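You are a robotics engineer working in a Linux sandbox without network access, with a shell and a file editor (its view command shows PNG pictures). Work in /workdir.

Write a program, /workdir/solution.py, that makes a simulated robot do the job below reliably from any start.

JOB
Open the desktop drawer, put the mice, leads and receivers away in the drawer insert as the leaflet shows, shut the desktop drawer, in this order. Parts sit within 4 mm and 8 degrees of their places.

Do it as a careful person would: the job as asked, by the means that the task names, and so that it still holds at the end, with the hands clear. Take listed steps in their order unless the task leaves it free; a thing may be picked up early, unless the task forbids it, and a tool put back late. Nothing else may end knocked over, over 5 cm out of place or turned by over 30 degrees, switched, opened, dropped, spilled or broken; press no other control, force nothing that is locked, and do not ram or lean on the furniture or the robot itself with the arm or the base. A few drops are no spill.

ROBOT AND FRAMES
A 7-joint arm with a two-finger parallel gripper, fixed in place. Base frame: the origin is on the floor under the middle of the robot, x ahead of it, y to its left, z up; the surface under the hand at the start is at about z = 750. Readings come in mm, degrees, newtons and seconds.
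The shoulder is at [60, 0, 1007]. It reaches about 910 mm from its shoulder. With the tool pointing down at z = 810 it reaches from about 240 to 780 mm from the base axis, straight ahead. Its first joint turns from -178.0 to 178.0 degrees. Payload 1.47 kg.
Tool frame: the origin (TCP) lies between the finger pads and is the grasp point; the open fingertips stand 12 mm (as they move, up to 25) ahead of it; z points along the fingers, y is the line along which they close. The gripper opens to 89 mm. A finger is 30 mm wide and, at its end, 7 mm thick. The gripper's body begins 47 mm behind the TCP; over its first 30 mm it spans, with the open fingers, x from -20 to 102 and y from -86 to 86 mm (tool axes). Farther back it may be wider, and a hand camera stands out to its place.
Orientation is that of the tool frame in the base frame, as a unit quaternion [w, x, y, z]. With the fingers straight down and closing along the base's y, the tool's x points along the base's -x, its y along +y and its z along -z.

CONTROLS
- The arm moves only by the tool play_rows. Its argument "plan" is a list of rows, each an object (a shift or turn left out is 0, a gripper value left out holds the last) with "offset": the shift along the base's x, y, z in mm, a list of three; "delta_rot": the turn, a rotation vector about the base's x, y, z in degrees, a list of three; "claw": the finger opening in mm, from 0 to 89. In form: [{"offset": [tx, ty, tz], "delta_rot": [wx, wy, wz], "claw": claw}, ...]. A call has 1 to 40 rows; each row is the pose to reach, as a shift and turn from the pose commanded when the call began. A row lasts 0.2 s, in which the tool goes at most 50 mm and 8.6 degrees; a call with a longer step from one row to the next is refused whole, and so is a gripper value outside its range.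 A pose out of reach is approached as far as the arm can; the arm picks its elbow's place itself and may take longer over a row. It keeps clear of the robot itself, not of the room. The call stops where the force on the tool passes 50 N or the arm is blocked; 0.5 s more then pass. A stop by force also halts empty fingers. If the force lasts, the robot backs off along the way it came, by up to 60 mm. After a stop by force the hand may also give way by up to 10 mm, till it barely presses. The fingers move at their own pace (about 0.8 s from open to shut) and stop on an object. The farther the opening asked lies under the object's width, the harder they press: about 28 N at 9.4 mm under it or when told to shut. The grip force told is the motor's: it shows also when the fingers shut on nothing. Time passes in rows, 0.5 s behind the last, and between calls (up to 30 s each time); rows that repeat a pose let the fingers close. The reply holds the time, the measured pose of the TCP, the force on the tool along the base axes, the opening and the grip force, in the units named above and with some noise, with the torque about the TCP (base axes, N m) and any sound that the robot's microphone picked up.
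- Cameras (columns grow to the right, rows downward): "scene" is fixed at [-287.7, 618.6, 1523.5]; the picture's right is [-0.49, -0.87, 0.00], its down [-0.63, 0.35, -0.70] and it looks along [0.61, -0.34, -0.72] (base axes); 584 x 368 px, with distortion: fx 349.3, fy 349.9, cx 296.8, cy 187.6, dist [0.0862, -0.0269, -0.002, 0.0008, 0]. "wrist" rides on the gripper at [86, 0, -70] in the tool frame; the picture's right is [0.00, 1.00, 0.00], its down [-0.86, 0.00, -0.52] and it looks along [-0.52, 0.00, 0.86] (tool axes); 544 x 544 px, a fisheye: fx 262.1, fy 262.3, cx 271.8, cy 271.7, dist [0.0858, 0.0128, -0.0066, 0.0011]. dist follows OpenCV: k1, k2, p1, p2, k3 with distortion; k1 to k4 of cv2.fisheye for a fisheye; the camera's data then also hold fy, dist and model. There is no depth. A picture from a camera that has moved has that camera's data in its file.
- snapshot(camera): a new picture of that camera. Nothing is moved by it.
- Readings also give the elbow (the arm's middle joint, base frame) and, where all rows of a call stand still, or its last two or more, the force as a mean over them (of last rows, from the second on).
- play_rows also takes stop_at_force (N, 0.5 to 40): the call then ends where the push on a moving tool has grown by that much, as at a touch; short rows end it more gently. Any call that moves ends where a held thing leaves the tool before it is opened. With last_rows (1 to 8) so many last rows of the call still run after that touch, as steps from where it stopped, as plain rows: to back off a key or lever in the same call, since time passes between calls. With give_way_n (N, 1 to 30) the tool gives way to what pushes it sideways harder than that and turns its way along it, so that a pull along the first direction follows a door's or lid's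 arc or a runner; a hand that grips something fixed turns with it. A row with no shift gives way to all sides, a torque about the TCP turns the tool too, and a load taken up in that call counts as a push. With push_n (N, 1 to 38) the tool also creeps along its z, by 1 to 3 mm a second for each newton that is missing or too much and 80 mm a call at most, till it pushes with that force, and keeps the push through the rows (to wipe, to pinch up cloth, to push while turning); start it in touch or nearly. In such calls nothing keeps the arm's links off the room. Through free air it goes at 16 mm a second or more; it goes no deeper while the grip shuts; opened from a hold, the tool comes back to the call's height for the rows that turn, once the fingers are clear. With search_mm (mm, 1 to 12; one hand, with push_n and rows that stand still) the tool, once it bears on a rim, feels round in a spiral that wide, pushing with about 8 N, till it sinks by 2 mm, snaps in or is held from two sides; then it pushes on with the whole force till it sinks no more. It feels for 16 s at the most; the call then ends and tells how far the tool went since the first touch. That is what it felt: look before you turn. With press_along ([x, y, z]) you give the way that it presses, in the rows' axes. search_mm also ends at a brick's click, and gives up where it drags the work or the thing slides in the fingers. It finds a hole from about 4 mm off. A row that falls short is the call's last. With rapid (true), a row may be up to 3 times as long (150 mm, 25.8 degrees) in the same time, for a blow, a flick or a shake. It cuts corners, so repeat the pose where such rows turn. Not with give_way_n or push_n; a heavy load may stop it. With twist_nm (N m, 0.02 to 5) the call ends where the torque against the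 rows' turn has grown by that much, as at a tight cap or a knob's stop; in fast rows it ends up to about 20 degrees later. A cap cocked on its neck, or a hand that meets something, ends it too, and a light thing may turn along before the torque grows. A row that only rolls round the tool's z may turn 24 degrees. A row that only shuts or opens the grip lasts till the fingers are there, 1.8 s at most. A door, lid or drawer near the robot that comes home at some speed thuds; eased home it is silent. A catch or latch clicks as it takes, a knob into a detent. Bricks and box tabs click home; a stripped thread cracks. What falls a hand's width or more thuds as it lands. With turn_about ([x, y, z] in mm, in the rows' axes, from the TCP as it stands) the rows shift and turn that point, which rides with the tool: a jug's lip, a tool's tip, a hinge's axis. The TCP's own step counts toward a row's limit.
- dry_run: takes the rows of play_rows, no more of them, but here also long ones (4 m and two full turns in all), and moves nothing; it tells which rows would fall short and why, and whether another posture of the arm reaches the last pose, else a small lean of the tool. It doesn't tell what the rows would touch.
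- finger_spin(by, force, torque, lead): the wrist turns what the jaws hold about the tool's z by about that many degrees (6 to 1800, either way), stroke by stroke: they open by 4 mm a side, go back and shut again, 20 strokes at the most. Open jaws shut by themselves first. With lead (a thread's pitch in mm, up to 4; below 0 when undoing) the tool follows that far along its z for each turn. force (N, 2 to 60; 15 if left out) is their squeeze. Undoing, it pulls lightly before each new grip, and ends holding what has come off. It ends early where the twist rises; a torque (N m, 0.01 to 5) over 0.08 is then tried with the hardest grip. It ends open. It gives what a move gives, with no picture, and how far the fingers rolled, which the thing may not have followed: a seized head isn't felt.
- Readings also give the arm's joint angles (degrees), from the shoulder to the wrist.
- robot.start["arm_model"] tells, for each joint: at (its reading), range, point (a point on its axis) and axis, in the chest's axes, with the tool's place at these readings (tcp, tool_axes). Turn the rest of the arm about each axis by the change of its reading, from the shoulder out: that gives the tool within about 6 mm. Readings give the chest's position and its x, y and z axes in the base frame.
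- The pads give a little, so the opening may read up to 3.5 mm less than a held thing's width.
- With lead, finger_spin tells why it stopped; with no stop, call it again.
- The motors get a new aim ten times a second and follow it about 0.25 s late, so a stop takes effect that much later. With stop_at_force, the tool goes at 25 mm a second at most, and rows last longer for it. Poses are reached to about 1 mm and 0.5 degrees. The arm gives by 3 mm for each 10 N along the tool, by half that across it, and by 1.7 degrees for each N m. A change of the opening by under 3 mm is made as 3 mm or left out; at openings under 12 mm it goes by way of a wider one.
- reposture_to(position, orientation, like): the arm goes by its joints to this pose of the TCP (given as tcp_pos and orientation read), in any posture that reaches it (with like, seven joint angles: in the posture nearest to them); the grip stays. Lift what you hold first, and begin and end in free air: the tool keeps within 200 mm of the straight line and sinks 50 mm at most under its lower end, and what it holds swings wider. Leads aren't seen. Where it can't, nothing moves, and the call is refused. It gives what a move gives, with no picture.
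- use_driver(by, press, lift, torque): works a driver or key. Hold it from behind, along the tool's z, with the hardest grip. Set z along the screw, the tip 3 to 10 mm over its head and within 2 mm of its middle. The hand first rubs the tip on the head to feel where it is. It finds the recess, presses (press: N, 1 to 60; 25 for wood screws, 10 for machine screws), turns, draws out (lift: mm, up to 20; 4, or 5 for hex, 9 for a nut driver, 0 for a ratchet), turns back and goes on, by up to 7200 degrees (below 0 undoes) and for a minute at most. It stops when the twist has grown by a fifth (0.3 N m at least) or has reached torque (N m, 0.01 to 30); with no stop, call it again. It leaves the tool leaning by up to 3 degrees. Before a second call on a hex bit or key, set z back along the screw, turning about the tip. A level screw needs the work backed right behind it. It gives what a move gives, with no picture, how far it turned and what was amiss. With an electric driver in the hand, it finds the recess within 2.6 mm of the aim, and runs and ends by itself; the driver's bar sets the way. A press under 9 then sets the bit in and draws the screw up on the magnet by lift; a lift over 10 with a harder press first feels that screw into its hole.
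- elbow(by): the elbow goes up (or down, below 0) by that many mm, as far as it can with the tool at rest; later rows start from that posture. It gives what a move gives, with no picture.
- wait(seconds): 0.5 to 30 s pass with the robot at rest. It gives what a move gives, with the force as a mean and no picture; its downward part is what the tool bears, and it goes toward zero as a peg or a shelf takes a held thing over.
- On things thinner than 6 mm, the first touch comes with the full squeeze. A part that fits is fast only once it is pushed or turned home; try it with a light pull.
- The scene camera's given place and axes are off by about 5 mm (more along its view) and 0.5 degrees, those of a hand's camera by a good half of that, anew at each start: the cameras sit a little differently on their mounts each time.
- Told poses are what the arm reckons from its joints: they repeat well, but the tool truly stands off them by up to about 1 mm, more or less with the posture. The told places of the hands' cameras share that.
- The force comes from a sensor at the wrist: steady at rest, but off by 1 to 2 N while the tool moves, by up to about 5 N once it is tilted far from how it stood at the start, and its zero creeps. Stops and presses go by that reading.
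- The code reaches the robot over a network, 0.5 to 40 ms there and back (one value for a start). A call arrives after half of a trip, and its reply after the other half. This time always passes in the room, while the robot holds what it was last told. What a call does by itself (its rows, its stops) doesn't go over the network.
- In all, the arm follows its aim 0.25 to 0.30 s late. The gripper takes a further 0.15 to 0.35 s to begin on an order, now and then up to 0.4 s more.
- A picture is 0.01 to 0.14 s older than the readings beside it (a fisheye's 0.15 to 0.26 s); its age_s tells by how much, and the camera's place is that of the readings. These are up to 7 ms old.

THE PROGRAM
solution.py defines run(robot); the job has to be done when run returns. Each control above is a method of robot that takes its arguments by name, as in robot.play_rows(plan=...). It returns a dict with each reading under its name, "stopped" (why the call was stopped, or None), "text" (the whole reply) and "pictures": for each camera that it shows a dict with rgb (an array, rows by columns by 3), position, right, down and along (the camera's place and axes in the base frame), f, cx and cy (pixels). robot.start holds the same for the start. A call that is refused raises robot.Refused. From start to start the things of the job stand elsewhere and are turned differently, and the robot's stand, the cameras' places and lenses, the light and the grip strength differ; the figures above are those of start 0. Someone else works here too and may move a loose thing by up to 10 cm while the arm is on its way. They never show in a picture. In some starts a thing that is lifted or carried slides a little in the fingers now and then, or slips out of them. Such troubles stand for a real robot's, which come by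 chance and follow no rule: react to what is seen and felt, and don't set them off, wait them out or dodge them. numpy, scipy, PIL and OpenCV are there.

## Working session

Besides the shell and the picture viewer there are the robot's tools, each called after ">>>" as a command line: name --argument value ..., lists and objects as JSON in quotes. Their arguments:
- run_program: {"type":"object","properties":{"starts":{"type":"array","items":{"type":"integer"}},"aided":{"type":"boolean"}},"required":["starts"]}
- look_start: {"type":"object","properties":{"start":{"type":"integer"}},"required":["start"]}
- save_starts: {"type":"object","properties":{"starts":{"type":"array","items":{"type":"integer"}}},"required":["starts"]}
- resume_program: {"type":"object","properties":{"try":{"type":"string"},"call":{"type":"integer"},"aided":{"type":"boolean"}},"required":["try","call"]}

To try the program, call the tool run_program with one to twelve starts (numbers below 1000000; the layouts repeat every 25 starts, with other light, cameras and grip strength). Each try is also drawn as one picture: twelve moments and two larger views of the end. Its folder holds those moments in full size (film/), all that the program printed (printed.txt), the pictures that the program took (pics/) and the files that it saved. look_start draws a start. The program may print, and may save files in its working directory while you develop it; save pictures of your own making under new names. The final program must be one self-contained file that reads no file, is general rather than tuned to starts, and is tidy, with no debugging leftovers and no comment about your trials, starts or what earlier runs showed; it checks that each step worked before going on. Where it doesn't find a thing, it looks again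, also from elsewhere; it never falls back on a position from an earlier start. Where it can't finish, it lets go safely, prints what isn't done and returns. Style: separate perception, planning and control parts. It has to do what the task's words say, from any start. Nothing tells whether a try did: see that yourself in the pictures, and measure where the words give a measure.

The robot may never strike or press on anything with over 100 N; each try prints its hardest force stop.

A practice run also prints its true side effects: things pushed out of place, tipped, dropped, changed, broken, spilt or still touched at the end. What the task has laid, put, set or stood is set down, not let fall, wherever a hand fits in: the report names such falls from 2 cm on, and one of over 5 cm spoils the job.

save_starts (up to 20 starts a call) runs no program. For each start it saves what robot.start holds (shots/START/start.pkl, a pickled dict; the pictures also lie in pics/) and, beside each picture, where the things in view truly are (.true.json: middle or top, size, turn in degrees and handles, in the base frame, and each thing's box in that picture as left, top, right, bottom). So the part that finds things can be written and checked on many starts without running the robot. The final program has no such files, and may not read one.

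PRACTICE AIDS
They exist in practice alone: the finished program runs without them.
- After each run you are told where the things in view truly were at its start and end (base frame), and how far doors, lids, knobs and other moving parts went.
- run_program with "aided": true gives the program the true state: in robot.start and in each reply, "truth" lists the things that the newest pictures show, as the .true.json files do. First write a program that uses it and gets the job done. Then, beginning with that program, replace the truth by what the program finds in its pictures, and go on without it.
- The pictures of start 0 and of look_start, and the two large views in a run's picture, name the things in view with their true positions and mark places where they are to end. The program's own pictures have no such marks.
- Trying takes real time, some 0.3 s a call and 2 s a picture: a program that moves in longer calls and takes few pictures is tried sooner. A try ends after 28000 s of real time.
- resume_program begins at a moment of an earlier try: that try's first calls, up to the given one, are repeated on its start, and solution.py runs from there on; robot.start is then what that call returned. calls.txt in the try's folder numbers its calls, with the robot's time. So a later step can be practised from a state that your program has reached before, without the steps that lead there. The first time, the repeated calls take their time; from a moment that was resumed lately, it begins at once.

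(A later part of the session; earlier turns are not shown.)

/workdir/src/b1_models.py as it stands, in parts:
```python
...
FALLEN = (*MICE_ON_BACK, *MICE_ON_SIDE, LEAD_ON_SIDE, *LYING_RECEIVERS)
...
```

```bash
cd /workdir && cat src/e_control.py src/f_skills.py
```

```text
# ======================================================================================
# Control
# ======================================================================================

ROWS_PER_CALL = 40
SQUEEZE = 12.0  # the fingers are asked to shut by so much more than a thing is wide


class Trouble(Exception):
    """A step didn't work out. It may, after another look."""


class Slipped(Trouble):
    """The held thing has left the fingers."""


class Refused(Trouble):
    """The robot has refused a call."""


class FellShort(Trouble):
    """The arm hasn't reached the end of a move."""


class Arm:
    """Moves the arm and the fingers, and keeps the latest reading."""

    def __init__(self, robot):
        self.robot = robot
        self.note(robot.start)
        self.aim = self.pose  # the pose last commanded, from which the next rows count

    def note(self, reading):
        w, x, y, z = reading["orientation"]
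        self.pose = shift(*reading["tcp_pos"])
        self.pose[:3, :3] = Rotation.from_quat([x, y, z, w]).as_matrix()
        self.opening = reading["gripper_width"]
        _, shoulder, self.twist, _, _, _, self.roll = reading["joint angles"]
        self.swivel = np.degrees(np.arcsin(np.sin(np.radians(shoulder)) * np.sin(np.radians(self.twist))))
        self.stopped = reading["stopped"]
        self.holds_something = reading["grasp_force"] > 5 and self.opening > 3

    def call(self, control, aim=None, **arguments):
        try:
            self.note(getattr(self.robot, control)(**arguments))
        except self.robot.Refused as refusal:
            raise Refused(f"{control} was refused: {refusal}") from refusal
        way, spin = difference(self.pose if aim is None or self.stopped else aim, self.pose)
        on_course = np.linalg.norm(way) < 2.5 and np.linalg.norm(spin) < 1.5
        self.aim = nudged(self.pose, -0.8 * way, -0.8 * spin) if on_course else self.pose
        if self.stopped and "left the tool" in self.stopped:
            raise Slipped("the thing slipped out of the fingers")

    def play(self, poses, **options):
        """Go through the poses, until a call is stopped."""
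        for first in range(0, len(poses), ROWS_PER_CALL):
            batch = poses[first:first + ROWS_PER_CALL]
            moves = [difference(self.aim, pose) for pose in batch]
            self.call("play_rows", batch[-1], **options,
                      plan=[{"offset": way.tolist(), "delta_rot": spin.tolist()} for way, spin in moves])
            if self.stopped:
                return

    def travel(self, legs, step=40):
        """Follow the legs through free air, with a pause at each corner."""
        poses = []
        for leg in legs:
            rows = leg.rows(step)
            poses += rows + rows[-1:]
        if not poses:
            return
        self.play(poses)
        if self.stopped:
            raise Trouble(f"the arm was stopped on its way: {self.stopped}")
        self.check_arrival(legs[-1].at(1))

    def move(self, *poses, step=25):
        self.travel([Leg(start, goal) for start, goal in zip((self.aim, *poses), poses)], step)

    def feel(self, goal, force, step):
        """Go straight for the goal, step mm a row, till the hand meets something. True if it does."""
        leg = Leg(self.aim, goal)
        rows = max(int(np.ceil(np.linalg.norm(leg.way) / step)), 1)
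        self.play([leg.at((row + 1) / rows) for row in range(rows)], stop_at_force=force)
        if not self.stopped:
            self.check_arrival(goal)
        return bool(self.stopped)

    def check_arrival(self, goal):
        distance, angle = gap(self.pose, goal)
        if distance > 4 or angle > 2.5:
            raise FellShort("the arm fell short of where it should go")

    def creep(self, *poses):
        """Go slowly through the poses, where there is little room."""
        for pose in poses:
            if self.feel(pose, 8, 5):
                raise Trouble("the hand has met something")

    def open_to(self, opening):
        if abs(opening - self.opening) > 2:
            self.call("play_rows", self.aim, plan=[{"claw": float(opening)}] * 3)

    def shut_on(self, width):
        """Shut the fingers. True if they have stopped on something about this wide, or of any width."""
        self.call("play_rows", self.aim, plan=[{"claw": float(max((width or 0) - SQUEEZE, 0))}] * 3)
        return self.holds_something if width is None else -4.5 < self.opening - width < 3

    def keep_elbow_up(self):
        if abs(self.twist) > 25:
            with contextlib.suppress(Refused):
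                self.call("elbow", self.aim, by=200)

    def reposture(self, pose, swivel=0):
        """Go to the pose by the joints, in the wanted posture or else in any."""
        x, y, z, w = Rotation.from_matrix(pose[:3, :3]).as_quat().tolist()
        goal = dict(position=pose[:3, 3].tolist(), orientation=[w, x, y, z])
        try:
            self.call("reposture_to", like=[float(angle) for angle in joints_for(pose, swivel)], **goal)
        except Refused:
            self.call("reposture_to", **goal)


class Cameras:
    """Takes pictures and makes views of them."""

    def __init__(self, robot, arm):
        self.robot, self.arm = robot, arm
        self.mount = inverse(arm.pose) @ told_camera_pose(robot.start["pictures"]["wrist"])

    def picture(self, camera):
        return sharpened(self.robot.snapshot(camera=camera)["pictures"][camera])

    def scene(self):
        picture = self.picture("scene")
        return View(picture, told_camera_pose(picture))

    def wrist(self):
        hand = [box.grown(1).placed(self.arm.pose)
                for box in (*finger_boxes(self.arm.opening), HAND_BODY)]
        return View(self.picture("wrist"), self.arm.pose @ self.mount, hand)

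    def calibrate(self, views):
        """Find how the hand's camera sits, from its views with open fingers; gives them corrected."""
        mount = find_camera_mount([view.picture for view in views], self.mount)
        if mount is None:
            return views
        change, self.mount = inverse(self.mount) @ mount, mount
        return [View(view.picture, view.pose @ change, view.blinds) for view in views]


# ======================================================================================
# Skills: looking round, handling things and working the drawer
# ======================================================================================

# Vantages, in the cabinet's frame: x, y, height, lean.
FRONT_VANTAGE = (0, -190, 300, 35)
DESK_VANTAGES = [[(-320, -170, 290, 14), (0, -190, 290, 14), (320, -170, 290, 14)],
                 [(400, -110, 220, 20), (150, -230, 220, 22),
                  (-150, -230, 220, 22), (-400, -110, 220, 20)]]
TURNING_PLACE = (-60, -170, 240, 0)
DRAWER_VANTAGES = [(-120, -130, 190, 24), (120, -130, 190, 24)]
# Where a thing that doesn't go in is tried next: along the tool's x and y, in units of its play.
PROBES = [(0, 0), (1, 0), (-1, 0), (0, 1), (0, -1), (2, 0), (-2, 0),
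          (1, 1), (-1, -1), (1, -1), (-1, 1), (3, 0), (-3, 0)]


class Driver:
    """Takes the hand from one pose to another, round what is in the room."""

    def __init__(self, arm):
        self.arm = arm

    def go(self, world, goal, load=None):
        arm, swivel = self.arm, swivel_for(goal)
        fit = arm.swivel > 0.7 * swivel if swivel else abs(arm.swivel) < 20 and abs(arm.twist) < 80
        if not (fit or load):
            self.change_posture(world, swivel, load)
        elif not (swivel or past_mast(arm.aim)):
            arm.keep_elbow_up()
        try:
            self.follow_route(world, goal, load)
        except FellShort:
            self.change_posture(world, swivel, load)
            self.follow_route(world, goal, load)

    def change_posture(self, world, swivel, load):
        """Give the arm a fresh posture, high in front of the cabinet, where it has room for that."""
        pose = vantage(world.cabinet, *TURNING_PLACE)
        self.follow_route(world, pose, load)
        self.arm.reposture(pose, swivel)

    def follow_route(self, world, goal, load):
        arm, room = self.arm, Room(world)
        legs = room.route(arm.aim, goal, arm.roll, arm.opening, load)
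        if legs is None:
            raise Trouble("there is no free way")
        arm.travel(legs[:2])
        if room.is_free(legs[2], 7, arm.opening, load):
            arm.move(goal, step=40)
        else:
            arm.creep(goal)


class Lookout:
    """Takes the hand's camera to where it can see, and keeps what is known up to date."""

    def __init__(self, arm, cameras):
        self.arm, self.cameras, self.driver = arm, cameras, Driver(arm)

    def views_from(self, world, vantages):
        poses = [vantage(world.cabinet, *numbers) for numbers in vantages]
        if gap(self.arm.pose, poses[-1])[0] < gap(self.arm.pose, poses[0])[0]:
            poses.reverse()
        views = []
        for pose in poses:
            self.driver.go(world, pose)
            self.arm.open_to(FULL_OPENING)
            views.append(self.cameras.wrist())
        return views

    def leaflet_guesses(self):
        """Where the leaflet may stand: as the fixed camera shows it, then as the hand's does."""
        yield guess_leaflet(self.cameras.scene())
        for heading in (0, 45, 90, -45, -90):
            self.arm.reposture(turn(z=heading) @ shift(400, 0, DESK_HEIGHT + 400) @ pointing_down(0, 60))
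            yield guess_leaflet(self.cameras.wrist())

    def find_cabinet(self):
        """Find the cabinet, read its leaflet and look over the desk. Gives the world."""
        for leaflet, match in self.leaflet_guesses():
            if match < 0.6:
                continue
            world = World(Cabinet(leaflet @ inverse(LEAFLET_FOOT), leaflet), [])
            self.arm.reposture(vantage(world.cabinet, *FRONT_VANTAGE))
            views = self.views_from(world, [FRONT_VANTAGE]) + self.views_from(world, DESK_VANTAGES[0])
            views = self.cameras.calibrate(views)
            leaflet = fit_leaflet(leaflet, views[:1])
            if leaflet is None:
                continue
            pose = fit_cabinet(leaflet @ inverse(LEAFLET_FOOT), views)
            mice = read_leaflet(leaflet, views[0])
            if pose is not None and mice:
                world = World(Cabinet(pose, leaflet), places_for(mice))
                self.survey(world, views)
                return world
        raise Trouble("the cabinet and its leaflet are not to be seen")

    def survey(self, world, views=()):
        """Find all things anew, from further vantages too while any are missing."""
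        fresh = self.check_drawer(world) if world.cabinet.is_open else []
        cabinet, desk, insert = world.cabinet, [], []
        for vantages in DESK_VANTAGES:
            views = views or self.views_from(world, vantages)
            desk += [SurfaceMap(view, cabinet.pose, DESK_STRIP, "desk", cabinet.boxes()) for view in views]
            insert += [SurfaceMap(view, cabinet.insert, INSERT_RANGES, "insert", cabinet.blinds())
                       for view in fresh + views if cabinet.is_open]
            take_stock(world, desk, insert, thorough=vantages is DESK_VANTAGES[-1])
            if not world.missing():
                return
            fresh, views = [], []

    def check_drawer(self, world):
        """See whether what was put into the insert still sits there. Gives the views."""
        views = self.views_from(world, DRAWER_VANTAGES)
        self.locate_insert(world, views, 4, least_seen=0.25)
        for place in world.places:
            place.filled = place.stowed and self.is_seated(world, place, views)
        return views

    @staticmethod
    def locate_insert(world, views, error, blinds=(), least_seen=0.0):
        blinds = [world.cabinet.front_box(), *blinds] + [thing.box.grown(3) for thing in world.things()]
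        fit = fit_insert(world.cabinet.insert, views, error, blinds)
        if fit.support > 0.5 and fit.seen > least_seen:
            world.cabinet = world.cabinet.with_insert_at(fit.pose)

    @staticmethod
    def is_seated(world, place, views):
        kind, pose = place.kind, world.pose_of(place)
        fit = fit_thing(kind, pose, views, 3, "insert", [world.cabinet.front_box()])
        distance, angle = gap(fit.pose, pose)
        square = angle < (20 if kind is RECEIVER else 6)  # a receiver's slot leaves it no play
        return (fit.support > 0.4 and distance < (4.5 if place.filled else 3.5) and square
                and has_marks(kind, fit.pose, views))

    def look_at(self, world, thing):
        """Measure the thing and its neighbours from nearby."""
        view = self.cameras.wrist()
        near = [other for other in world.loose if other.on_desk and gap(other.pose, thing.pose)[0] < 150]
        for other in [other for other in near if other is not thing] + [thing]:
            fit = self.measure(world, other, view, 5 if other in near else 1.5)
            if fit.support > 0.4 and fit.seen > 0.3:
                world.correct(other, fit.pose)
            elif other is thing:
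                raise Trouble(f"the {thing.kind.name} is no longer where it was")

    def check_unmoved(self, world, thing):
        """Make sure that the thing is between the open fingers, as far as it shows."""
        fit = self.measure(world, thing, self.cameras.wrist(), 2)
        distance, angle = gap(fit.pose, thing.pose)
        if fit.seen > 0.6 and (fit.support < 0.25 or distance > 5 or 8 < angle < 172):
            raise Trouble(f"the {thing.kind.name} has moved")

    @staticmethod
    def measure(world, thing, view, error):
        blinds = world.cabinet.boxes()[:-1] + [other.box for other in world.without(thing).things()]
        return fit_thing(thing.kind, thing.pose, [view], error, "desk" if thing.on_desk else "insert", blinds)


class Handler:
    """Takes things, carries them and sets them down, and moves the drawer."""

    def __init__(self, arm, lookout):
        self.arm, self.lookout, self.driver = arm, lookout, Driver(arm)

    def carry_out(self, world, transfer):
        """Do the transfer. False if a close look shows that it has to be planned anew."""
        thing, place = transfer.thing, transfer.place
        transfer = self.reach_for(world, transfer)
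        if transfer is None:
            return False
        hold = self.take(world, transfer)
        rest = world.without(thing)
        try:
            if place:
                self.put_into(rest, transfer, hold)
            else:
                self.put_on_desk(rest, transfer)
        except Trouble:
            if self.arm.holds_something and thing.on_desk:
                self.put_on_desk(rest, replace(transfer, goal=thing.pose))
            raise
        world.cabinet, world.loose = rest.cabinet, rest.loose + world.moved(thing, transfer.goal)
        if place:
            place.stowed = True
            if not self.lookout.is_seated(rest, place, [self.lookout.cameras.wrist()]):
                raise Trouble(f"the {thing.kind.name} doesn't sit in its place")
            world.loose, place.filled = rest.loose, True
        return True

    def reach_for(self, world, transfer):
        """Bring the hand over the thing and look at it. Gives the transfer, amended if need be."""
        thing, looked = transfer.thing, False
        for _ in range(5):
            empty, loaded = Room(world.without(thing)).ways(thing.pose @ transfer.grip.approach, transfer)
            if not (empty and loaded):
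                grips = [transfer.grip] if thing.kind.standing else None
                transfer = plan_transfer(world, thing, transfer.goal, transfer.place, grips)
                if transfer is None:
                    break
                continue
            hover = raised(empty[-1], LOOK_HEIGHT)
            self.arm.open_to(transfer.grip.opening)
            if looked and max(gap(self.arm.pose, hover)) < 12:
                self.arm.move(hover)
                return transfer
            self.driver.go(world, hover)
            if thing not in world.astray():
                self.lookout.look_at(world, thing)
            looked = True
        return None

    def take(self, world, transfer):
        """Grip the thing and lift it. Gives the tool's pose in its frame."""
        arm, thing, grip = self.arm, transfer.thing, transfer.grip
        tool = thing.pose @ grip.approach
        empty, loaded = Room(world.without(thing)).ways(tool, transfer)
        arm.creep(*empty[:0:-1])
        if arm.feel(tool, 8, 5) and gap(arm.pose, tool)[0] > 5:
            raise Trouble("the hand has met something")
        if thing.on_desk and thing.kind in (*MICE, LEAD, STAND):
            self.lookout.check_unmoved(world, thing)
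        off_x, _, off_z = apply(inverse(tool), arm.pose[:3, 3])
        if not arm.shut_on(None if thing in world.astray() else grip.width):
            raise Trouble(f"the fingers have missed the {thing.kind.name}")
        arm.creep(*loaded[1:], raised(loaded[-1], 15))
        arm.move(raised(loaded[-1], CARRY_HEIGHT))
        return grip.hold @ shift(off_x, 0, off_z)

    def put_on_desk(self, world, transfer):
        arm, grip, kind = self.arm, transfer.grip, transfer.thing.kind
        tool = transfer.goal @ grip.hold
        empty, loaded = (way or [tool] for way in Room(world).ways(tool, transfer))
        self.driver.go(world, raised(loaded[-1], CARRY_HEIGHT), grip.load(kind))
        arm.creep(*loaded[:0:-1])
        if len(loaded) > 1 or not arm.feel(raised(tool, 12), 3, 5):
            arm.feel(raised(tool, -15), 3, 1.5)
        self.let_go(grip.opening, [arm.aim @ inverse(tool) @ pose for pose in empty[1:]])

    def put_into(self, world, transfer, hold):
        arm, place, kind = self.arm, transfer.place, transfer.thing.kind
        on_place = inverse(world.pose_of(place)) @ transfer.goal
        self.driver.go(world, raised(transfer.goal @ hold, place.depth + HOVER), transfer.grip.load(kind))
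        for _ in range(3):
            view = self.lookout.cameras.wrist()
            hold = fit_held(kind, arm.pose, hold, view)
            self.lookout.locate_insert(world, [view], 1.5, [kind.box(arm.pose @ inverse(hold)).grown(1)])
            tool = world.pose_of(place) @ on_place @ hold
            if Room(world).clearance(raised(tool, 3), transfer.grip.width + 10) < 0:
                break
            if self.feel_in(tool, place):
                self.let_go(transfer.grip.width + 10)
                return
            arm.move(raised(arm.aim, HOVER), raised(tool, place.depth + HOVER))
        raise Trouble(f"the {kind.name} doesn't go into its place")

    def feel_in(self, tool, place):
        """Lower the held thing into its place, a little aside each time that it meets the rim."""
        kind, tried, start = place.kind, [], place.depth + 7
        for x, y in PROBES[:kind.probes]:
            aim = shift(*(tool[:3, 0] * x + tool[:3, 1] * y) * (1, 1, 0) * kind.play) @ tool
            left = self.lower(aim, start)
            if left < kind.sunk:
                return True
            tried.append((left, aim))
            start = max(left, place.depth) + 3
        left, aim = min(tried, key=lambda entry: entry[0])
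        return left < place.depth - 2.5 and self.lower(aim, start) < place.depth - 2.5

    def lower(self, aim, start):
        """Feel down to the aim from this height over it. Gives the height at which the hand stops."""
        arm = self.arm
        arm.move(raised(arm.aim, max(aim[2, 3] + start - arm.aim[2, 3], 0)), raised(aim, start))
        arm.feel(raised(aim, -3), 3, 1.5)
        return arm.pose[2, 3] - aim[2, 3]

    def let_go(self, opening, way=()):
        if not self.arm.holds_something:
            raise Slipped("the fingers are empty")
        self.arm.open_to(min(max(opening, self.arm.opening + 8), FULL_OPENING))
        self.arm.creep(*way)
        self.arm.move(raised(self.arm.aim, LOOK_HEIGHT))

    def free_hand(self, world):
        """Set down what the fingers hold, and lift them clear."""
        arm = self.arm
        with contextlib.suppress(Trouble):
            if arm.holds_something:
                arm.feel(raised(arm.pose, DESK_HEIGHT - arm.pose[2, 3]), 4, 4)
        with contextlib.suppress(Trouble):
            arm.open_to(min(arm.opening + 10, FULL_OPENING))
            if world and arm.pose[2, 3] < DESK_HEIGHT + CABINET_TOP + 40:
                way, _ = Room(World(world.cabinet, [])).way_out(arm.aim, arm.opening)
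                way = way or [arm.aim]
                arm.creep(*way[1:], raised(way[-1], LOOK_HEIGHT))

    def move_drawer(self, world, opened):
        """Pull or push the drawer by its handle; at either end, gently up to its stop."""
        arm, start = self.arm, world.cabinet.opened
        tool = handle_grip(world.cabinet)
        arm.open_to(HANDLE_THICKNESS + 20)
        self.driver.go(world, tool @ shift(z=-60))
        arm.creep(tool)
        if not arm.shut_on(HANDLE_THICKNESS):
            raise Trouble("the fingers have missed the handle")
        taken, outward = arm.pose, -world.cabinet.pose[:3, 1]
        to_stop, way = opened in (0, DRAWER_TRAVEL), opened - start
        slack = np.copysign(10, way) * to_stop
        try:
            stopped = (arm.feel(shift(*outward * (way - slack)) @ taken, 9, 5)
                       or to_stop and arm.feel(shift(*outward * (way + slack)) @ taken, 9, 1.5))
        finally:
            moved = (arm.pose[:3, 3] - taken[:3, 3]) @ outward
            world.cabinet = replace(world.cabinet, opened=start + moved)
        arm.open_to(HANDLE_THICKNESS + 20)
        arm.move(arm.aim @ shift(z=-60))
        if stopped != to_stop or abs(moved - way) > 6:
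            raise Trouble("the drawer hasn't gone to where it should")
        world.cabinet = replace(world.cabinet, opened=opened)
```

```bash
cd /workdir && cat src/g_job.py; cat dev/rec.py dev/mkresume.py dev/mkdrop.sh dev/drop.py dev/t9.py
```

```text
# ======================================================================================
# The job
# ======================================================================================

MOST_STEPS = 80
MOST_TROUBLES = 20
MOST_IN_A_ROW = 6  # of troubles
AJAR = 60.0        # to here the drawer goes back when something is too close to it to be gripped


class Job:
    """Chooses each step by what is known, and looks at everything anew after a trouble."""

    def __init__(self, robot):
        self.arm = Arm(robot)
        self.lookout = Lookout(self.arm, Cameras(robot, self.arm))
        self.handler = Handler(self.arm, self.lookout)
        self.world = None
        self.just_surveyed = False
        self.stand_home = None  # where the stand has to go back to

    def do(self):
        troubles = in_a_row = 0
        for _ in range(MOST_STEPS):
            try:
                if in_a_row and self.world and not self.just_surveyed:
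                    self.survey()
                step = self.next_step()
                if step is None:
                    return
                step()
                in_a_row = 0
            except Trouble as trouble:
                troubles, in_a_row, self.just_surveyed = troubles + 1, in_a_row + 1, False
                self.handler.free_hand(self.world)
                enough = troubles == MOST_TROUBLES or in_a_row == MOST_IN_A_ROW
                print(f"{'Giving up' if enough else 'Looking again'}, as {trouble}.")
                if enough:
                    return

    def next_step(self):
        world = self.world
        if world is None:
            return self.find_cabinet
        if world.astray():
            return self.rescue
        if not all(place.filled for place in world.places):
            return self.stow_next if world.cabinet.is_open else self.open_drawer
        if world.cabinet.opened != 0:
            return self.shut_drawer
        return None if self.stand_home is None else self.return_stand

    def find_cabinet(self):
        self.world = self.lookout.find_cabinet()
        self.just_surveyed = True

    def survey(self):
        self.lookout.survey(self.world)
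        self.just_surveyed = True

    def carry_out(self, transfer):
        """Do the transfer, and see how a thing that had fallen has come to lie."""
        self.just_surveyed, thing = False, transfer.thing
        had_fallen = thing.kind.standing or thing in self.world.astray()
        if self.handler.carry_out(self.world, transfer) and had_fallen:
            self.survey()

    def move_drawer(self, opened):
        self.just_surveyed = False
        self.handler.move_drawer(self.world, opened)

    def make_room(self, things):
        """Park one of the things, or a neighbour. False if none of them can be."""
        transfer = plan_making_room(self.world, things)
        if transfer is None:
            return False
        if transfer.thing.kind is STAND and self.stand_home is None:
            self.stand_home = transfer.thing.pose
        self.carry_out(transfer)
        return True

    def rescue(self):
        """Lay a thing that is astray on the desk, or make room for that."""
        world, things = self.world, self.world.astray()
        if self.make_room(things):
            return
        inside = [thing for thing in things if world.cabinet.contains(thing.middle)]
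        beside = [(thing.box.distance(world.pose_of(place)[:3, 3]), place)
                  for thing in inside for place in world.places if place.filled]
        distance, place = min(beside, key=lambda entry: entry[0], default=(np.inf, None))
        if distance < 90:
            place.filled = False
            world.loose.append(Thing(place.kind, world.pose_of(place)))
        elif not inside and world.cabinet.is_open:
            self.move_drawer(AJAR)
            self.survey()
        else:
            raise Trouble(f"there is no room to grip the {things[0].kind.name}")

    def open_drawer(self):
        """Take one thing out of the drawer's way or, once it is seen to be clear, open the drawer."""
        world = self.world
        if world.cabinet.opened == 0 and world.missing():
            raise Trouble(f"a {world.missing()[0].name} is not to be seen")
        things = in_the_way(world)
        if things and self.make_room(things):
            return
        if any(blocks_drawer(world.cabinet, thing) for thing in things):
            raise Trouble(f"the {things[0].kind.name} can't be taken out of the drawer's way")
        if not self.just_surveyed:
            self.survey()
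            return
        self.move_drawer(DRAWER_TRAVEL)
        self.lookout.check_drawer(world)

    def stow_next(self):
        world = self.world
        kind = next(kind for kind in STOWING_ORDER if world.empty_places(kind))
        things = world.all_loose(kind)
        if not things:
            raise Trouble(f"a {kind.name} is not to be seen")
        transfer = cheapest(plan_stowing(world, thing) for thing in things)
        if transfer:
            self.carry_out(transfer)
        elif not self.make_room(things):
            self.move_drawer(AJAR)

    def shut_drawer(self):
        if not self.world.cabinet.is_open:
            self.move_drawer(DRAWER_TRAVEL)
        self.lookout.check_drawer(self.world)
        if not all(place.filled for place in self.world.places):
            raise Trouble("not everything sits in its place")
        self.move_drawer(0)

    def return_stand(self):
        for stand in self.world.all_loose(STAND):
            home = self.stand_home
            if gap(stand.pose, home)[1] > 90:
                home = home @ END_FOR_END
            distance, angle = gap(stand.pose, home)
            if distance < 15 and angle < 10:
                self.stand_home = None
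                return
            transfer = plan_transfer(self.world, stand, home)
            if transfer:
                self.carry_out(transfer)
                self.survey()
                return
        raise Trouble("the stand can't be put back")

    def withdraw(self):
        if self.world:
            with contextlib.suppress(Trouble):
                Driver(self.arm).go(self.world, vantage(self.world.cabinet, *FRONT_VANTAGE))

    def left_undone(self):
        if self.world is None:
            return ["the whole job"]
        undone = [f"putting away a {place.kind.name}" for place in self.world.places if not place.filled]
        if self.world.cabinet.opened != 0:
            undone.append("shutting the drawer")
        if self.stand_home is not None:
            undone.append("putting the receiver stand back")
        return undone


def run(robot):
    job = Job(robot)
    job.do()
    job.withdraw()
    undone = job.left_undone()
    print(f"Not done: {', '.join(undone)}." if undone else "Everything is put away and the drawer is shut.")
from lib import *
NM={'white travel mouse':WHITE_MOUSE,'black travel mouse':BLACK_MOUSE,'tied lead':LEAD,'white receiver':RECEIVER,'receiver stand':STAND}
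KN={k.name:k for k in NM.values()};KN.update({k.name+str(i):k for i,k in enumerate(FALLEN)});KN.update(receiver0=LYING_RECEIVERS[0],receiver1=LYING_RECEIVERS[1])
def rdir(run): return sorted(glob.glob('/workdir/runs/%s*'%run))[0]
def load(run,n):
    r=pickle.load(open(rdir(run)+'/p%03d.pkl'%n,'rb'))
    if n<=5 and os.path.exists(rdir(run)+'/p006.pkl') and not r['state']: r['mount0']=r['mount'];r['mount']=pickle.load(open(rdir(run)+'/p006.pkl','rb'))['mount']
    r['picture']=sharpened(r['picture'])
    hand=[b.grown(1).placed(r['tool']) for b in (*finger_boxes(r['opening']),HAND_BODY)]
    r['view']=View(r['picture'],r['tool']@r['mount'],hand) if r['picture'].get('model')=='fisheye' else View(r['picture'],told_camera_pose(r['picture']))
    if r['state']:
        s=r['state'];W=World(Cabinet(*s['cab']),places_for([WHITE_MOUSE]*2+[BLACK_MOUSE]*2),[Thing(KN[k],p) for k,p in s['loose']])
        for p,f in zip(W.places,s['filled']): p.filled=f
        r['world']=W
    r['things']=[Thing(NM[t['name']],shift(*t['centre'])@turn(z=t['yaw']-(90 if NM[t['name']] is STAND else 0))@shift(z=-NM[t['name']].size[2]/2)) for t in r['truth'] or [] if t['name'] in NM]
    return r
def every(run):
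    for f in sorted(glob.glob(rdir(run)+'/p[0-9]*.pkl')): yield int(f[-7:-4]),load(run,int(f[-7:-4]))
def near(r,kind,P=None):
    P=r['tool'][:3,3] if P is None else P
    return min([t for t in r['things'] if t.kind is kind],key=lambda t:np.linalg.norm(t.middle-P),default=None)
def zoom(v,P,half,size=300,gamma=.6):
    c=v.project(np.array(P));h=half*270/np.linalg.norm(P-v.eye);s=size/2/h
    g=(np.stack(np.meshgrid(np.arange(size),np.arange(size)),-1)+.5)/s-.5+c-h
    return (255*(np.clip(v.colours(g),0,255)/255)**gamma).astype('u1')
# mkresume.py run pic [extra.py]: solution.py that goes on with the world as logged at that picture
import sys,pickle,subprocess
run,n=sys.argv[1],int(sys.argv[2])
subprocess.run('/workdir/dev/build.sh')
r=pickle.load(open('/workdir/runs/%s/p%03d.pkl'%(run,n),'rb'));s=r['state']
code='''
def _restore(job):
    K={k.name:k for k in (*STOWING_ORDER,STAND)};K.update(receiver0=FALLEN[0],receiver1=FALLEN[1])
    W=World(Cabinet(np.array(%r),np.array(%r),%r),places_for([WHITE_MOUSE]*2+[BLACK_MOUSE]*2),[Thing(K[k],np.array(p)) for k,p in %r])
    for p,f in zip(W.places,%r): p.filled=f
    job.world=W;job.lookout.cameras.mount=np.array(%r)
_ji2=Job.__init__
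def _j2(self,robot):
    if 'wrist' not in robot.start.get('pictures',{}): robot.start['pictures']=robot.snapshot(camera='wrist')['pictures']
    _ji2(self,robot);_restore(self)
Job.__init__=_j2
'''%(s['cab'][0].tolist(),s['cab'][1].tolist(),float(s['cab'][2]),[(k,p.tolist()) for k,p in s['loose']],[bool(f) for f in s['filled']],r['mount'].tolist())
open('/workdir/solution.py','a').write(code+(open(sys.argv[3]).read() if len(sys.argv)>3 else ''))
print('resume at call',r['call']-1,r['who'])
#!/bin/bash
# mkdrop.sh run pic "[('receiver',x,y,z,yaw),...]"
sed "s/DROPLIST/$3/" /workdir/dev/drop.py > /tmp/drop.py; python /workdir/dev/mkresume.py $1 $2 /tmp/drop.py

_DROPS=DROPLIST
_pi=Handler.put_into
def _drop(self,world,transfer,hold):
    kind=transfer.thing.kind
    if _DROPS and kind.name==_DROPS[0][0]:
        _,x,y,z,yaw=_DROPS.pop(0)
        goal=world.cabinet.pose@shift(x,y,z)@turn(z=yaw)@inverse(world.cabinet.pose@shift(*apply(inverse(world.cabinet.pose),transfer.goal[:3,3])))@transfer.goal@hold
        self.driver.go(world,raised(goal,30),transfer.grip.load(kind)); self.arm.move(goal)
        self.arm.open_to(kind.size[0]+20)
        _log('DROPPED at',x,y,z)
        raise Slipped('practice drop')
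    return _pi(self,world,transfer,hold)
Handler.put_into=_drop
from t8 import *
class Bare:
    def shows_bare(s,p): return np.ones(len(p),bool)
def d(tr):
    h=tr.grip.hold
    return '%s az%d l%d c%.0f'%(tr.thing.kind.name[0],bearing(h[:3,0]),round(np.degrees(np.arcsin(h[2,0]))),tr.cost)
for i in map(int,sys.argv[1:]) if sys.argv[1:] else range(25):
    cab,th=layout(i);W=World(cab,places_for([WHITE_MOUSE]*2+[BLACK_MOUSE]*2),th,[Bare()]);t0=time.time();out=[];home=None
    def park(things):
        global home
        tr=plan_making_room(W,things)
        if not tr: out.append('NOPARK '+things[0].kind.name);return False
        if tr.thing.kind is STAND and home is None: home=tr.thing.pose
        out.append('P:'+d(tr)+' d%d'%gap(tr.thing.pose,tr.goal)[0]);W.loose=W.without(tr.thing).loose+W.moved(tr.thing,tr.goal);return True
    for _ in range(15):
        t=in_the_way(W)
        if not t or not park(t): break
    out.append('OPEN');W.cabinet.opened=165.
    for k in STOWING_ORDER:
        for _ in range(6):
            if not W.empty_places(k): break
            tr=cheapest(plan_stowing(W,t) for t in W.all_loose(k))
            if tr: out.append(d(tr));W.loose=W.without(tr.thing).loose;tr.place.filled=True
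            elif not park(W.all_loose(k)): break
    W.cabinet.opened=0
    if home is not None: out.append('home %s'%bool(plan_transfer(W,W.all_loose(STAND)[0],home)))
    print(i,' | '.join(out),round(time.time()-t0,1),flush=True)
```

```bash
cd /workdir && python - <<'E'
import re
s=open('dev/mkresume.py').read()
s=s.replace("K.update(receiver0=FALLEN[0],receiver1=FALLEN[1])","K.update({k.name+str(i):k for i,k in enumerate(FALLEN)})").replace("p.filled=f","p.filled=p.stowed=f")
open('dev/mkresume.py','w').write(s)
s=open('dev/rec.py').read()
s=s.replace("p.filled=f","p.filled=p.stowed=f")
open('dev/rec.py','w').write(s)
E
dev/build.sh && cat dev/lib.py dev/t8.py dev/t17.py dev/scatter.py dev/mkscatter.sh dev/lg.sh dev/ls.sh; time python dev/t9.py 2>&1 | cut -c1-260
```

```text
2296 solution.py
import glob,pickle,sys,os,time,json
_order=sorted(f for f in glob.glob('/workdir/src/*.py'))
for _f in _order: exec(compile(open(_f).read(),_f,'exec'),globals())
np.set_printoptions(suppress=True,linewidth=200,precision=2)
from mont import mont
def save(p,im): cv2.imwrite(p,np.ascontiguousarray(np.clip(im,0,255).astype('u1')[...,::-1]) if im.ndim==3 else im)
def snaps(d): return [pickle.load(open(f,'rb')) for f in sorted(glob.glob(d+'/snap*.pkl'))]
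def rpose(r):
    T=shift(*r['tcp_pos']);q=r['orientation'];T[:3,:3]=Rotation.from_quat([*q[1:],q[0]]).as_matrix();return T
def vec(T): return np.r_[T[:3,3],Rotation.from_matrix(T[:3,:3]).as_rotvec(degrees=True)]
def dots(im,uv,s,col=(255,0,0),r=0,o=(0,0)):
    for x,y in (uv-o+.5)*s-.5:
        if 0<=x<im.shape[1]-1 and 0<=y<im.shape[0]-1: cv2.circle(im,(int(round(x)),int(round(y))),r,col,-1)
def big(view,s,gamma=1): return cv2.resize((255*(np.clip(view.rgb,0,255)/255)**gamma).astype('u1'),None,fx=s,fy=s,interpolation=cv2.INTER_CUBIC)
def crop(view,shape,pose,size=300,pad=12,gamma=.7,extra=None):
    P=apply(pose,shape.edges(apply(inverse(pose),view.eye)).points);uv=view.project(P)
    c=(uv.min(0)+uv.max(0))/2;h=np.ptp(uv,axis=0).max()/2+pad;s=size/2/h
    g=(np.stack(np.meshgrid(np.arange(size),np.arange(size)),-1)+.5)/s-.5+c-h
    im=(255*(np.clip(view.colours(g),0,255)/255)**gamma).astype('u1').copy()
    dots(im,uv[view.sees(P)],s,r=1,o=c-h)
    if extra is not None: dots(im,view.project(extra),s,(0,255,0),1,c-h)
    return im
from t6 import *
def layout(i):
    ts=[]
    for f in glob.glob(f'shots/{i}/**/*.true.json',recursive=True):
        t=json.load(open(f));ts+=t if isinstance(t,list) else t['things']
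    C,_=cabinet_truth(ts);th=truth_things(ts)
    if not any(t.kind is STAND for t in th):
        r=[t for t in th if t.kind is RECEIVER];T=r[0].pose@turn(z=-90);T[:3,3]=(r[0].pose[:3,3]+r[1].pose[:3,3])/2-[0,0,9];th.append(Thing(STAND,T))
    return Cabinet(C,C@LEAFLET_FOOT),th
def desc(g):
    if g is None: return None
    h=g[0].hold;a=g[0].approach
    return 'az%d l%d c%.0f'%(bearing(h[:3,0]),round(np.degrees(np.arcsin(h[2,0]))),g[0].cost)
if __name__=='__main__':
  for i in range(25):
    cab,th=layout(i);op=replace(cab,opened=165);t0=time.time();out=[]
    for t in th:
        if t.kind is RECEIVER: continue
        inway=least_distance(t.box.surface(10),drawer_sweep(cab))<6
        others=[o for o in th if o is not t and not(t.kind is STAND and o.kind is RECEIVER)]
        if inway:
            g=None
            for n,sp in enumerate(parking_spots(t,cab,others,lambda p:True)):
                g=best_grip(t,Room(cab,others),[sp],Room(cab,others))
                if g or n>20: break
            out.append('%s PARK %s n%d d%d'%(t.kind.name[0],desc(g),n,gap(t.pose,sp)[0]));t.pose=sp
    for t in th:
        if t.kind is STAND: continue
        others=[o for o in th if o is not t and o.kind is not (STAND if t.kind is RECEIVER else None)]
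        P={WHITE_MOUSE:MOUSE_POCKETS[:2],BLACK_MOUSE:MOUSE_POCKETS[2:],LEAD:LEAD_POCKETS,RECEIVER:RECEIVER_SLOTS}[t.kind]
        g=best_grip(t,Room(op,others),[op.insert@p for p in P],Room(op,[]))
        out.append('%s %s'%(t.kind.name[0],desc(g)))
    print(i,' | '.join(out),round(time.time()-t0,1))
from rec import *
def maps_of(run,ns):
    rs=[load(run,n) for n in ns];W=rs[0]['world'];c=W.cabinet
    ranges=[(-s/2,s/2) for s in (477,152)]
    desk=[SurfaceMap(r['view'],c.pose,DESK_STRIP,'desk',c.boxes()) for r in rs]
    ins=[SurfaceMap(r['view'],c.insert,ranges,'insert',c.blinds()) for r in rs]
    T={}
    for r in rs:
        for t in r['truth']:
            if t['name'] in NM: T[tuple(np.round(t['centre']))]=t
    return rs,c,desk,ins,list(T.values())
def approx(t):
    k=NM[t['name']];return Thing(k,shift(*t['centre'])@turn(z=t['yaw']-(90 if k is STAND else 0))@shift(z=-k.size[2]/2))
def draw(rs,th,n=2):
    vs=[r['view'] for r in rs if r['view'].sees(th.middle[None])[0]]
    vs=sorted(vs,key=lambda v:np.linalg.norm(v.eye-th.middle))[:n]
    return np.vstack([crop(v,Shape([],[(th.kind.body,DARK_LEFT)],3),th.pose,150,8) for v in (vs*2)[:n]])
if __name__=='__main__':
  ims=[]
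  for run,ns in (('024_start100',range(19,24)),('025_start100',range(25,34)),('029_start7',range(32,41))):
    rs,c,desk,ins,T=maps_of(run,ns);C=inverse(c.pose)
    known=[approx(t) for t in T if t['tilt']<2]
    def show(th,tag):
        t=min(T,key=lambda t:np.linalg.norm(t['centre']-th.middle));known.append(th);ims.append(draw(rs,th))
        print(run[:3],tag,th.kind.name,th.kind.rotation[1],apply(C,th.middle).round(),t['name'][:9],(th.middle-t['centre']).round(),'tilt',round(np.degrees(np.arccos((th.pose@turn(*th.kind.rotation))[2,2]))),t['tilt'])
    for th in find_things(desk,(*MICE,LEAD,*MICE_ON_BACK,*MICE_ON_SIDE,LEAD_ON_SIDE),c.boxes()):
        if not any(overlap(th,k) for k in known): show(th,'flat')
    for kind in STOWING_ORDER:
      n=lambda: sum(NM[t['name']] is kind for t in T)-sum(k.kind.name==kind.name for k in known)
      if kind is RECEIVER:
        for m,b in ((desk,c.boxes()),(ins,c.blinds())):
          for th in find_strays(m,known,b)[:n()]: show(th,'stray')
      for m in (ins,desk+ins):
        while n():
          t0=time.time();r=find_tumbled(kind,m,known,c)
          if not r: print('none',kind.name,len(m));break
          show(r[0],'%.0fs'%(time.time()-t0))
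  ims+=[ims[0]*0]*(-len(ims)%9)
  save('/tmp/o.png',np.vstack([np.hstack(ims[i:i+9]) for i in range(0,len(ims),9)]))

_YS=YLIST
_pi=Handler.put_into
def _scatter(self,world,transfer,hold):
    arm=self.arm;kind=transfer.thing.kind;y=_YS.pop(0)
    if y=='ok': return _pi(self,world,transfer,hold)
    goal=raised(transfer.goal@hold,transfer.place.depth+HOVER);C=inverse(world.cabinet.pose)
    legs=Room(world).route(arm.aim,goal,arm.roll,arm.opening,transfer.grip.load(kind))
    if y is None: arm.travel(legs); arm.move(nudged(goal,np.array([3.,3,0]),(0,0,0))); arm.open_to(kind.size[0]+20)
    else:
        arm.travel(legs[:1]);rows=legs[1].rows(40)
        d=[Room(world).cabinet.front_box().distance(p[:3,3]*(1,1,0)+(0,0,800))*np.sign(apply(C,p[:3,3])[1]+156) for p in rows]
        k=next((i for i,v in enumerate(d) if v>=y),len(rows)-1); rows=rows[:k+1]+[rows[k]]*2
        mv=[difference(arm.aim,p) for p in rows]
        plan=[{"offset":w.tolist(),"delta_rot":s.tolist()} for w,s in mv]
        for p in plan[max(k-1,0):]: p['claw']=float(kind.size[0]+20)
        arm.call('play_rows',rows[-1],plan=plan)
    print('drop',kind.name,apply(C,arm.pose[:3,3]).round())
    arm.move(raised(arm.aim,40))
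Handler.put_into=_scatter
_is=Lookout.is_seated
Lookout.is_seated=staticmethod(lambda w,p,v:len(v)==1 or p.filled)
def _do(self):
    W=self.world
    for _ in range(12):
        if not _YS: break
        kind=next(k for k in STOWING_ORDER if W.empty_places(k))
        try: self.next_step()()
        except Trouble as t:
            print(t);self.handler.free_hand(W);f=[p.filled for p in W.places];self.survey()
            for p,x in zip(W.places,f): p.filled=x
            W.loose=[t for t in W.loose if t.on_desk or t.kind is RECEIVER]
    self.lookout.views_from(W,DRAWER_VANTAGES);self.lookout.views_from(W,DESK_VANTAGES[0]);self.lookout.views_from(W,DESK_VANTAGES[1])
Job.do=_do
Job.withdraw=lambda s:None
#!/bin/bash
sed "s/YLIST/$3/" /workdir/dev/scatter.py > /tmp/drop.py; python /workdir/dev/mkresume.py $1 $2 /tmp/drop.py
#!/bin/bash
# compact log: lg.sh run from to [all]
f=$(ls -d /workdir/runs/$1*|head -1)/log.txt
awk -v a=${2:-0} -v b=${3:-9999} -v all=${4:-0} '/^#/{n=substr($1,2)+0} n>=a&&n<=b{ if($0~/^#/&&$2!="PIC"&&!all) next; print}' $f | sed -E 's/play<(travel<|feel<)?//; s/<(carry_out|persist|do|run|stow|make_room|open_drawer)//g; s/stopped in row ([0-9]+): the force on the tool changed.*/TOUCH \1/; s/ +/ /g; s/\[ /[/g; s/wrist<//; s/ cpu [0-9]+//' | cut -c1-170
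#!/bin/bash
# short log without routine fits
/workdir/dev/lg.sh $1 ${2:-0} ${3:-9999} ${4:-0} | grep -v "PIC\|fit_insert\|fit white\|fit black\|fit lead\|receivers_in" | sed -E 's/ g [0-9.]+ F / F /; s/ j \[.*\] / /' | cut -c1-150
0 P:w az90 l0 c0 d162 | P:l az90 l0 c2 d180 | OPEN | w az90 l10 c2 | w az90 l10 c3 | b az90 l10 c2 | b az90 l10 c5 | l az90 l10 c3 | l az-90 l0 c4 | r az90 l0 c4 | r az90 l0 c4 6.2
1 P:w az90 l18 c8 d157 | P:w az90 l0 c0 d137 | P:b az90 l10 c2 d153 | P:l az90 l10 c5 d148 | OPEN | w az90 l10 c2 | w az90 l10 c3 | b az90 l10 c2 | b az90 l10 c3 | l az90 l10 c3 | l az-90 l0 c3 | r az90 l0 c4 | r az90 l0 c4 22.0
2 P:w az90 l0 c0 d52 | P:r az90 l0 c2 d66 | P:l az90 l0 c0 d130 | P:l az90 l0 c0 d170 | OPEN | w az90 l10 c2 | w az90 l10 c5 | b az90 l10 c2 | b az90 l10 c3 | l az-90 l0 c3 | l az90 l10 c3 | r az90 l0 c4 | r az90 l0 c4 | home True 5.0
3 P:w az90 l0 c0 d105 | P:l az90 l0 c0 d108 | P:l az90 l0 c6 d158 | OPEN | w az90 l10 c2 | w az90 l10 c3 | b az90 l10 c2 | b az90 l0 c4 | l az90 l10 c3 | l az90 l10 c3 | r az90 l0 c4 | r az90 l0 c4 4.4
4 P:w az90 l0 c0 d80 | P:w az90 l0 c0 d72 | P:b az90 l10 c2 d235 | P:l az90 l0 c0 d52 | P:b az-90 l0 c0 d14 | OPEN | w az90 l10 c2 | w az90 l10 c3 | b az90 l10 c2 | b az90 l10 c3 | l az-90 l0 c3 | l az90 l10 c3 | r az90 l0 c4 | r az90 l0 c4 10.9
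5 P:w az90 l0 c0 d181 | P:b az-90 l0 c0 d53 | P:b az90 l0 c0 d89 | P:w az-90 l0 c0 d55 | OPEN | w az90 l10 c2 | w az90 l10 c3 | b az90 l10 c2 | b az90 l10 c3 | l az-90 l0 c3 | l az90 l10 c3 | r az90 l0 c4 | r az90 l0 c4 8.1
6 P:b az90 l0 c0 d258 | P:l az90 l18 c10 d185 | P:l az90 l0 c0 d10 | OPEN | w az90 l10 c2 | w az90 l10 c9 | b az-90 l0 c2 | b az90 l10 c3 | l az90 l10 c3 | l az90 l10 c3 | r az90 l0 c4 | r az90 l0 c4 11.2
7 P:w az90 l0 c0 d113 | P:b az90 l0 c0 d71 | P:l az180 l18 c15 d181 | OPEN | w az90 l10 c2 | w az90 l10 c3 | b az90 l10 c2 | b az90 l10 c3 | l az90 l10 c3 | l az90 l10 c3 | r az90 l0 c4 | r az90 l0 c4 6.0
8 P:w az90 l0 c4 d263 | P:l az90 l0 c0 d37 | OPEN | w az90 l10 c2 | w az90 l10 c3 | b az-90 l0 c1 | b az-90 l10 c5 | l az-90 l0 c2 | l az90 l10 c3 | r az90 l0 c4 | r az90 l0 c4 4.2
9 P:w az-90 l-10 c5 d76 | P:l az90 l10 c2 d179 | OPEN | w az90 l10 c2 | w az90 l10 c7 | b az-90 l0 c2 | b az90 l0 c9 | l az90 l10 c3 | l az90 l10 c5 | r az90 l0 c6 | r az90 l0 c9 11.7
10 P:w az90 l0 c0 d82 | P:b az90 l0 c0 d111 | P:r az90 l0 c0 d37 | OPEN | w az90 l10 c2 | w az90 l10 c3 | b az-90 l0 c2 | b az90 l10 c3 | l az-90 l0 c2 | l az90 l10 c3 | r az90 l0 c4 | r az90 l0 c6 | home True 4.8
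11 P:w az-90 l0 c1 d63 | P:b az-90 l0 c2 d96 | P:l az90 l0 c0 d72 | OPEN | w az90 l10 c2 | w az90 l10 c3 | b az90 l10 c2 | b az90 l10 c3 | l az-90 l0 c3 | l az90 l10 c3 | r az90 l0 c4 | r az90 l0 c4 5.3
12 P:w az90 l0 c0 d16 | P:b az90 l0 c0 d69 | P:l az90 l0 c0 d59 | P:l az-90 l0 c1 d131 | OPEN | w az90 l10 c2 | w az90 l10 c5 | b az90 l10 c2 | b az90 l10 c5 | l az90 l10 c3 | l az90 l10 c3 | r az90 l0 c4 | r az90 l0 c4 9.1
13 P:w az90 l0 c0 d200 | P:b az90 l0 c0 d74 | P:l az90 l0 c0 d36 | OPEN | w az90 l10 c2 | w az90 l10 c3 | b az90 l10 c2 | b az90 l10 c3 | l az-90 l0 c3 | l az90 l10 c3 | r az90 l0 c4 | r az90 l0 c4 5.0
14 P:w az-90 l-18 c6 d59 | P:b az-90 l0 c4 d179 | P:l az-90 l10 c2 d143 | OPEN | w az90 l10 c2 | w az90 l10 c4 | b az90 l10 c2 | b az90 l10 c3 | l az-90 l0 c3 | l az90 l10 c3 | r az90 l0 c4 | r az90 l0 c4 4.4
15 P:w az90 l10 c9 d186 | P:b az-90 l10 c3 d143 | P:l az90 l0 c0 d243 | OPEN | w az90 l10 c2 | w az90 l10 c3 | b az90 l10 c2 | b az-90 l0 c4 | l az90 l10 c3 | l az-90 l10 c4 | r az90 l0 c4 | r az90 l0 c4 4.8
16 P:b az90 l0 c0 d192 | OPEN | w az-90 l10 c4 | w az90 l0 c8 | b az90 l10 c2 | b az90 l10 c3 | l az-90 l0 c3 | P:l az90 l0 c8 d11 | l az90 l10 c3 | r az90 l0 c4 | r az90 l0 c4 6.4
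17 P:w az90 l0 c0 d46 | P:w az-90 l10 c3 d76 | P:b az90 l0 c0 d13 | P:b az90 l0 c7 d148 | P:l az90 l0 c0 d42 | P:l az90 l10 c4 d159 | OPEN | w az90 l10 c2 | w az90 l10 c3 | b az90 l10 c5 | b az90 l10 c3 | l az90 l10 c3 | l az90 l10 c3 | r az90 l0 c4 | r az90 l
18 P:w az-90 l-18 c8 d119 | P:l az90 l0 c0 d122 | P:l az90 l0 c0 d113 | OPEN | w az90 l10 c2 | w az90 l10 c3 | b az90 l10 c2 | b az90 l10 c3 | l az90 l10 c3 | l az90 l10 c3 | r az90 l0 c4 | r az90 l0 c4 6.4
19 P:b az-90 l0 c2 d113 | P:b az90 l0 c0 d33 | P:r az90 l0 c0 d45 | P:l az90 l0 c0 d91 | OPEN | w az90 l10 c2 | w az90 l0 c6 | b az90 l10 c2 | b az90 l10 c3 | l az-90 l0 c3 | l az90 l10 c3 | r az90 l0 c4 | r az90 l0 c4 | home True 7.4
20 P:r az90 l0 c0 d37 | P:l az90 l0 c0 d111 | P:l az90 l10 c2 d99 | P:b az90 l-10 c2 d114 | OPEN | w az90 l10 c2 | w az90 l0 c4 | b az90 l10 c2 | b az90 l10 c3 | l az90 l10 c3 | l az90 l10 c3 | r az90 l0 c4 | r az90 l0 c4 | home True 6.8
21 P:w az90 l0 c0 d161 | P:w az90 l0 c3 d87 | P:b az90 l0 c0 d103 | OPEN | w az-90 l0 c5 | w az90 l10 c3 | b az90 l10 c2 | b az90 l10 c3 | l az-90 l0 c2 | l az90 l10 c3 | r az90 l0 c4 | r az90 l0 c4 7.5
22 P:b az90 l-10 c2 d150 | P:l az-90 l10 c3 d135 | OPEN | w az90 l0 c2 | w az90 l28 c6 | b az90 l10 c2 | b az90 l10 c4 | l az90 l10 c3 | l az-90 l10 c5 | r az90 l0 c4 | r az90 l0 c4 4.3
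23 P:w az90 l0 c0 d106 | P:b az90 l0 c0 d109 | P:l az90 l0 c0 d118 | OPEN | w az90 l10 c2 | w az90 l10 c3 | b az90 l10 c2 | b az90 l10 c3 | l az90 l10 c3 | l az90 l10 c3 | r az90 l0 c4 | r az90 l0 c4 3.5
24 P:l az90 l0 c0 d125 | P:l az90 l0 c0 d117 | P:w az90 l0 c0 d63 | OPEN | w az90 l10 c2 | w az90 l0 c8 | b az90 l10 c2 | b az90 l10 c7 | l az90 l10 c3 | l az90 l10 c3 | r az90 l0 c4 | r az90 l0 c4 6.5
real	3m1.107s
user	3m0.925s
sys	0m0.140s
```

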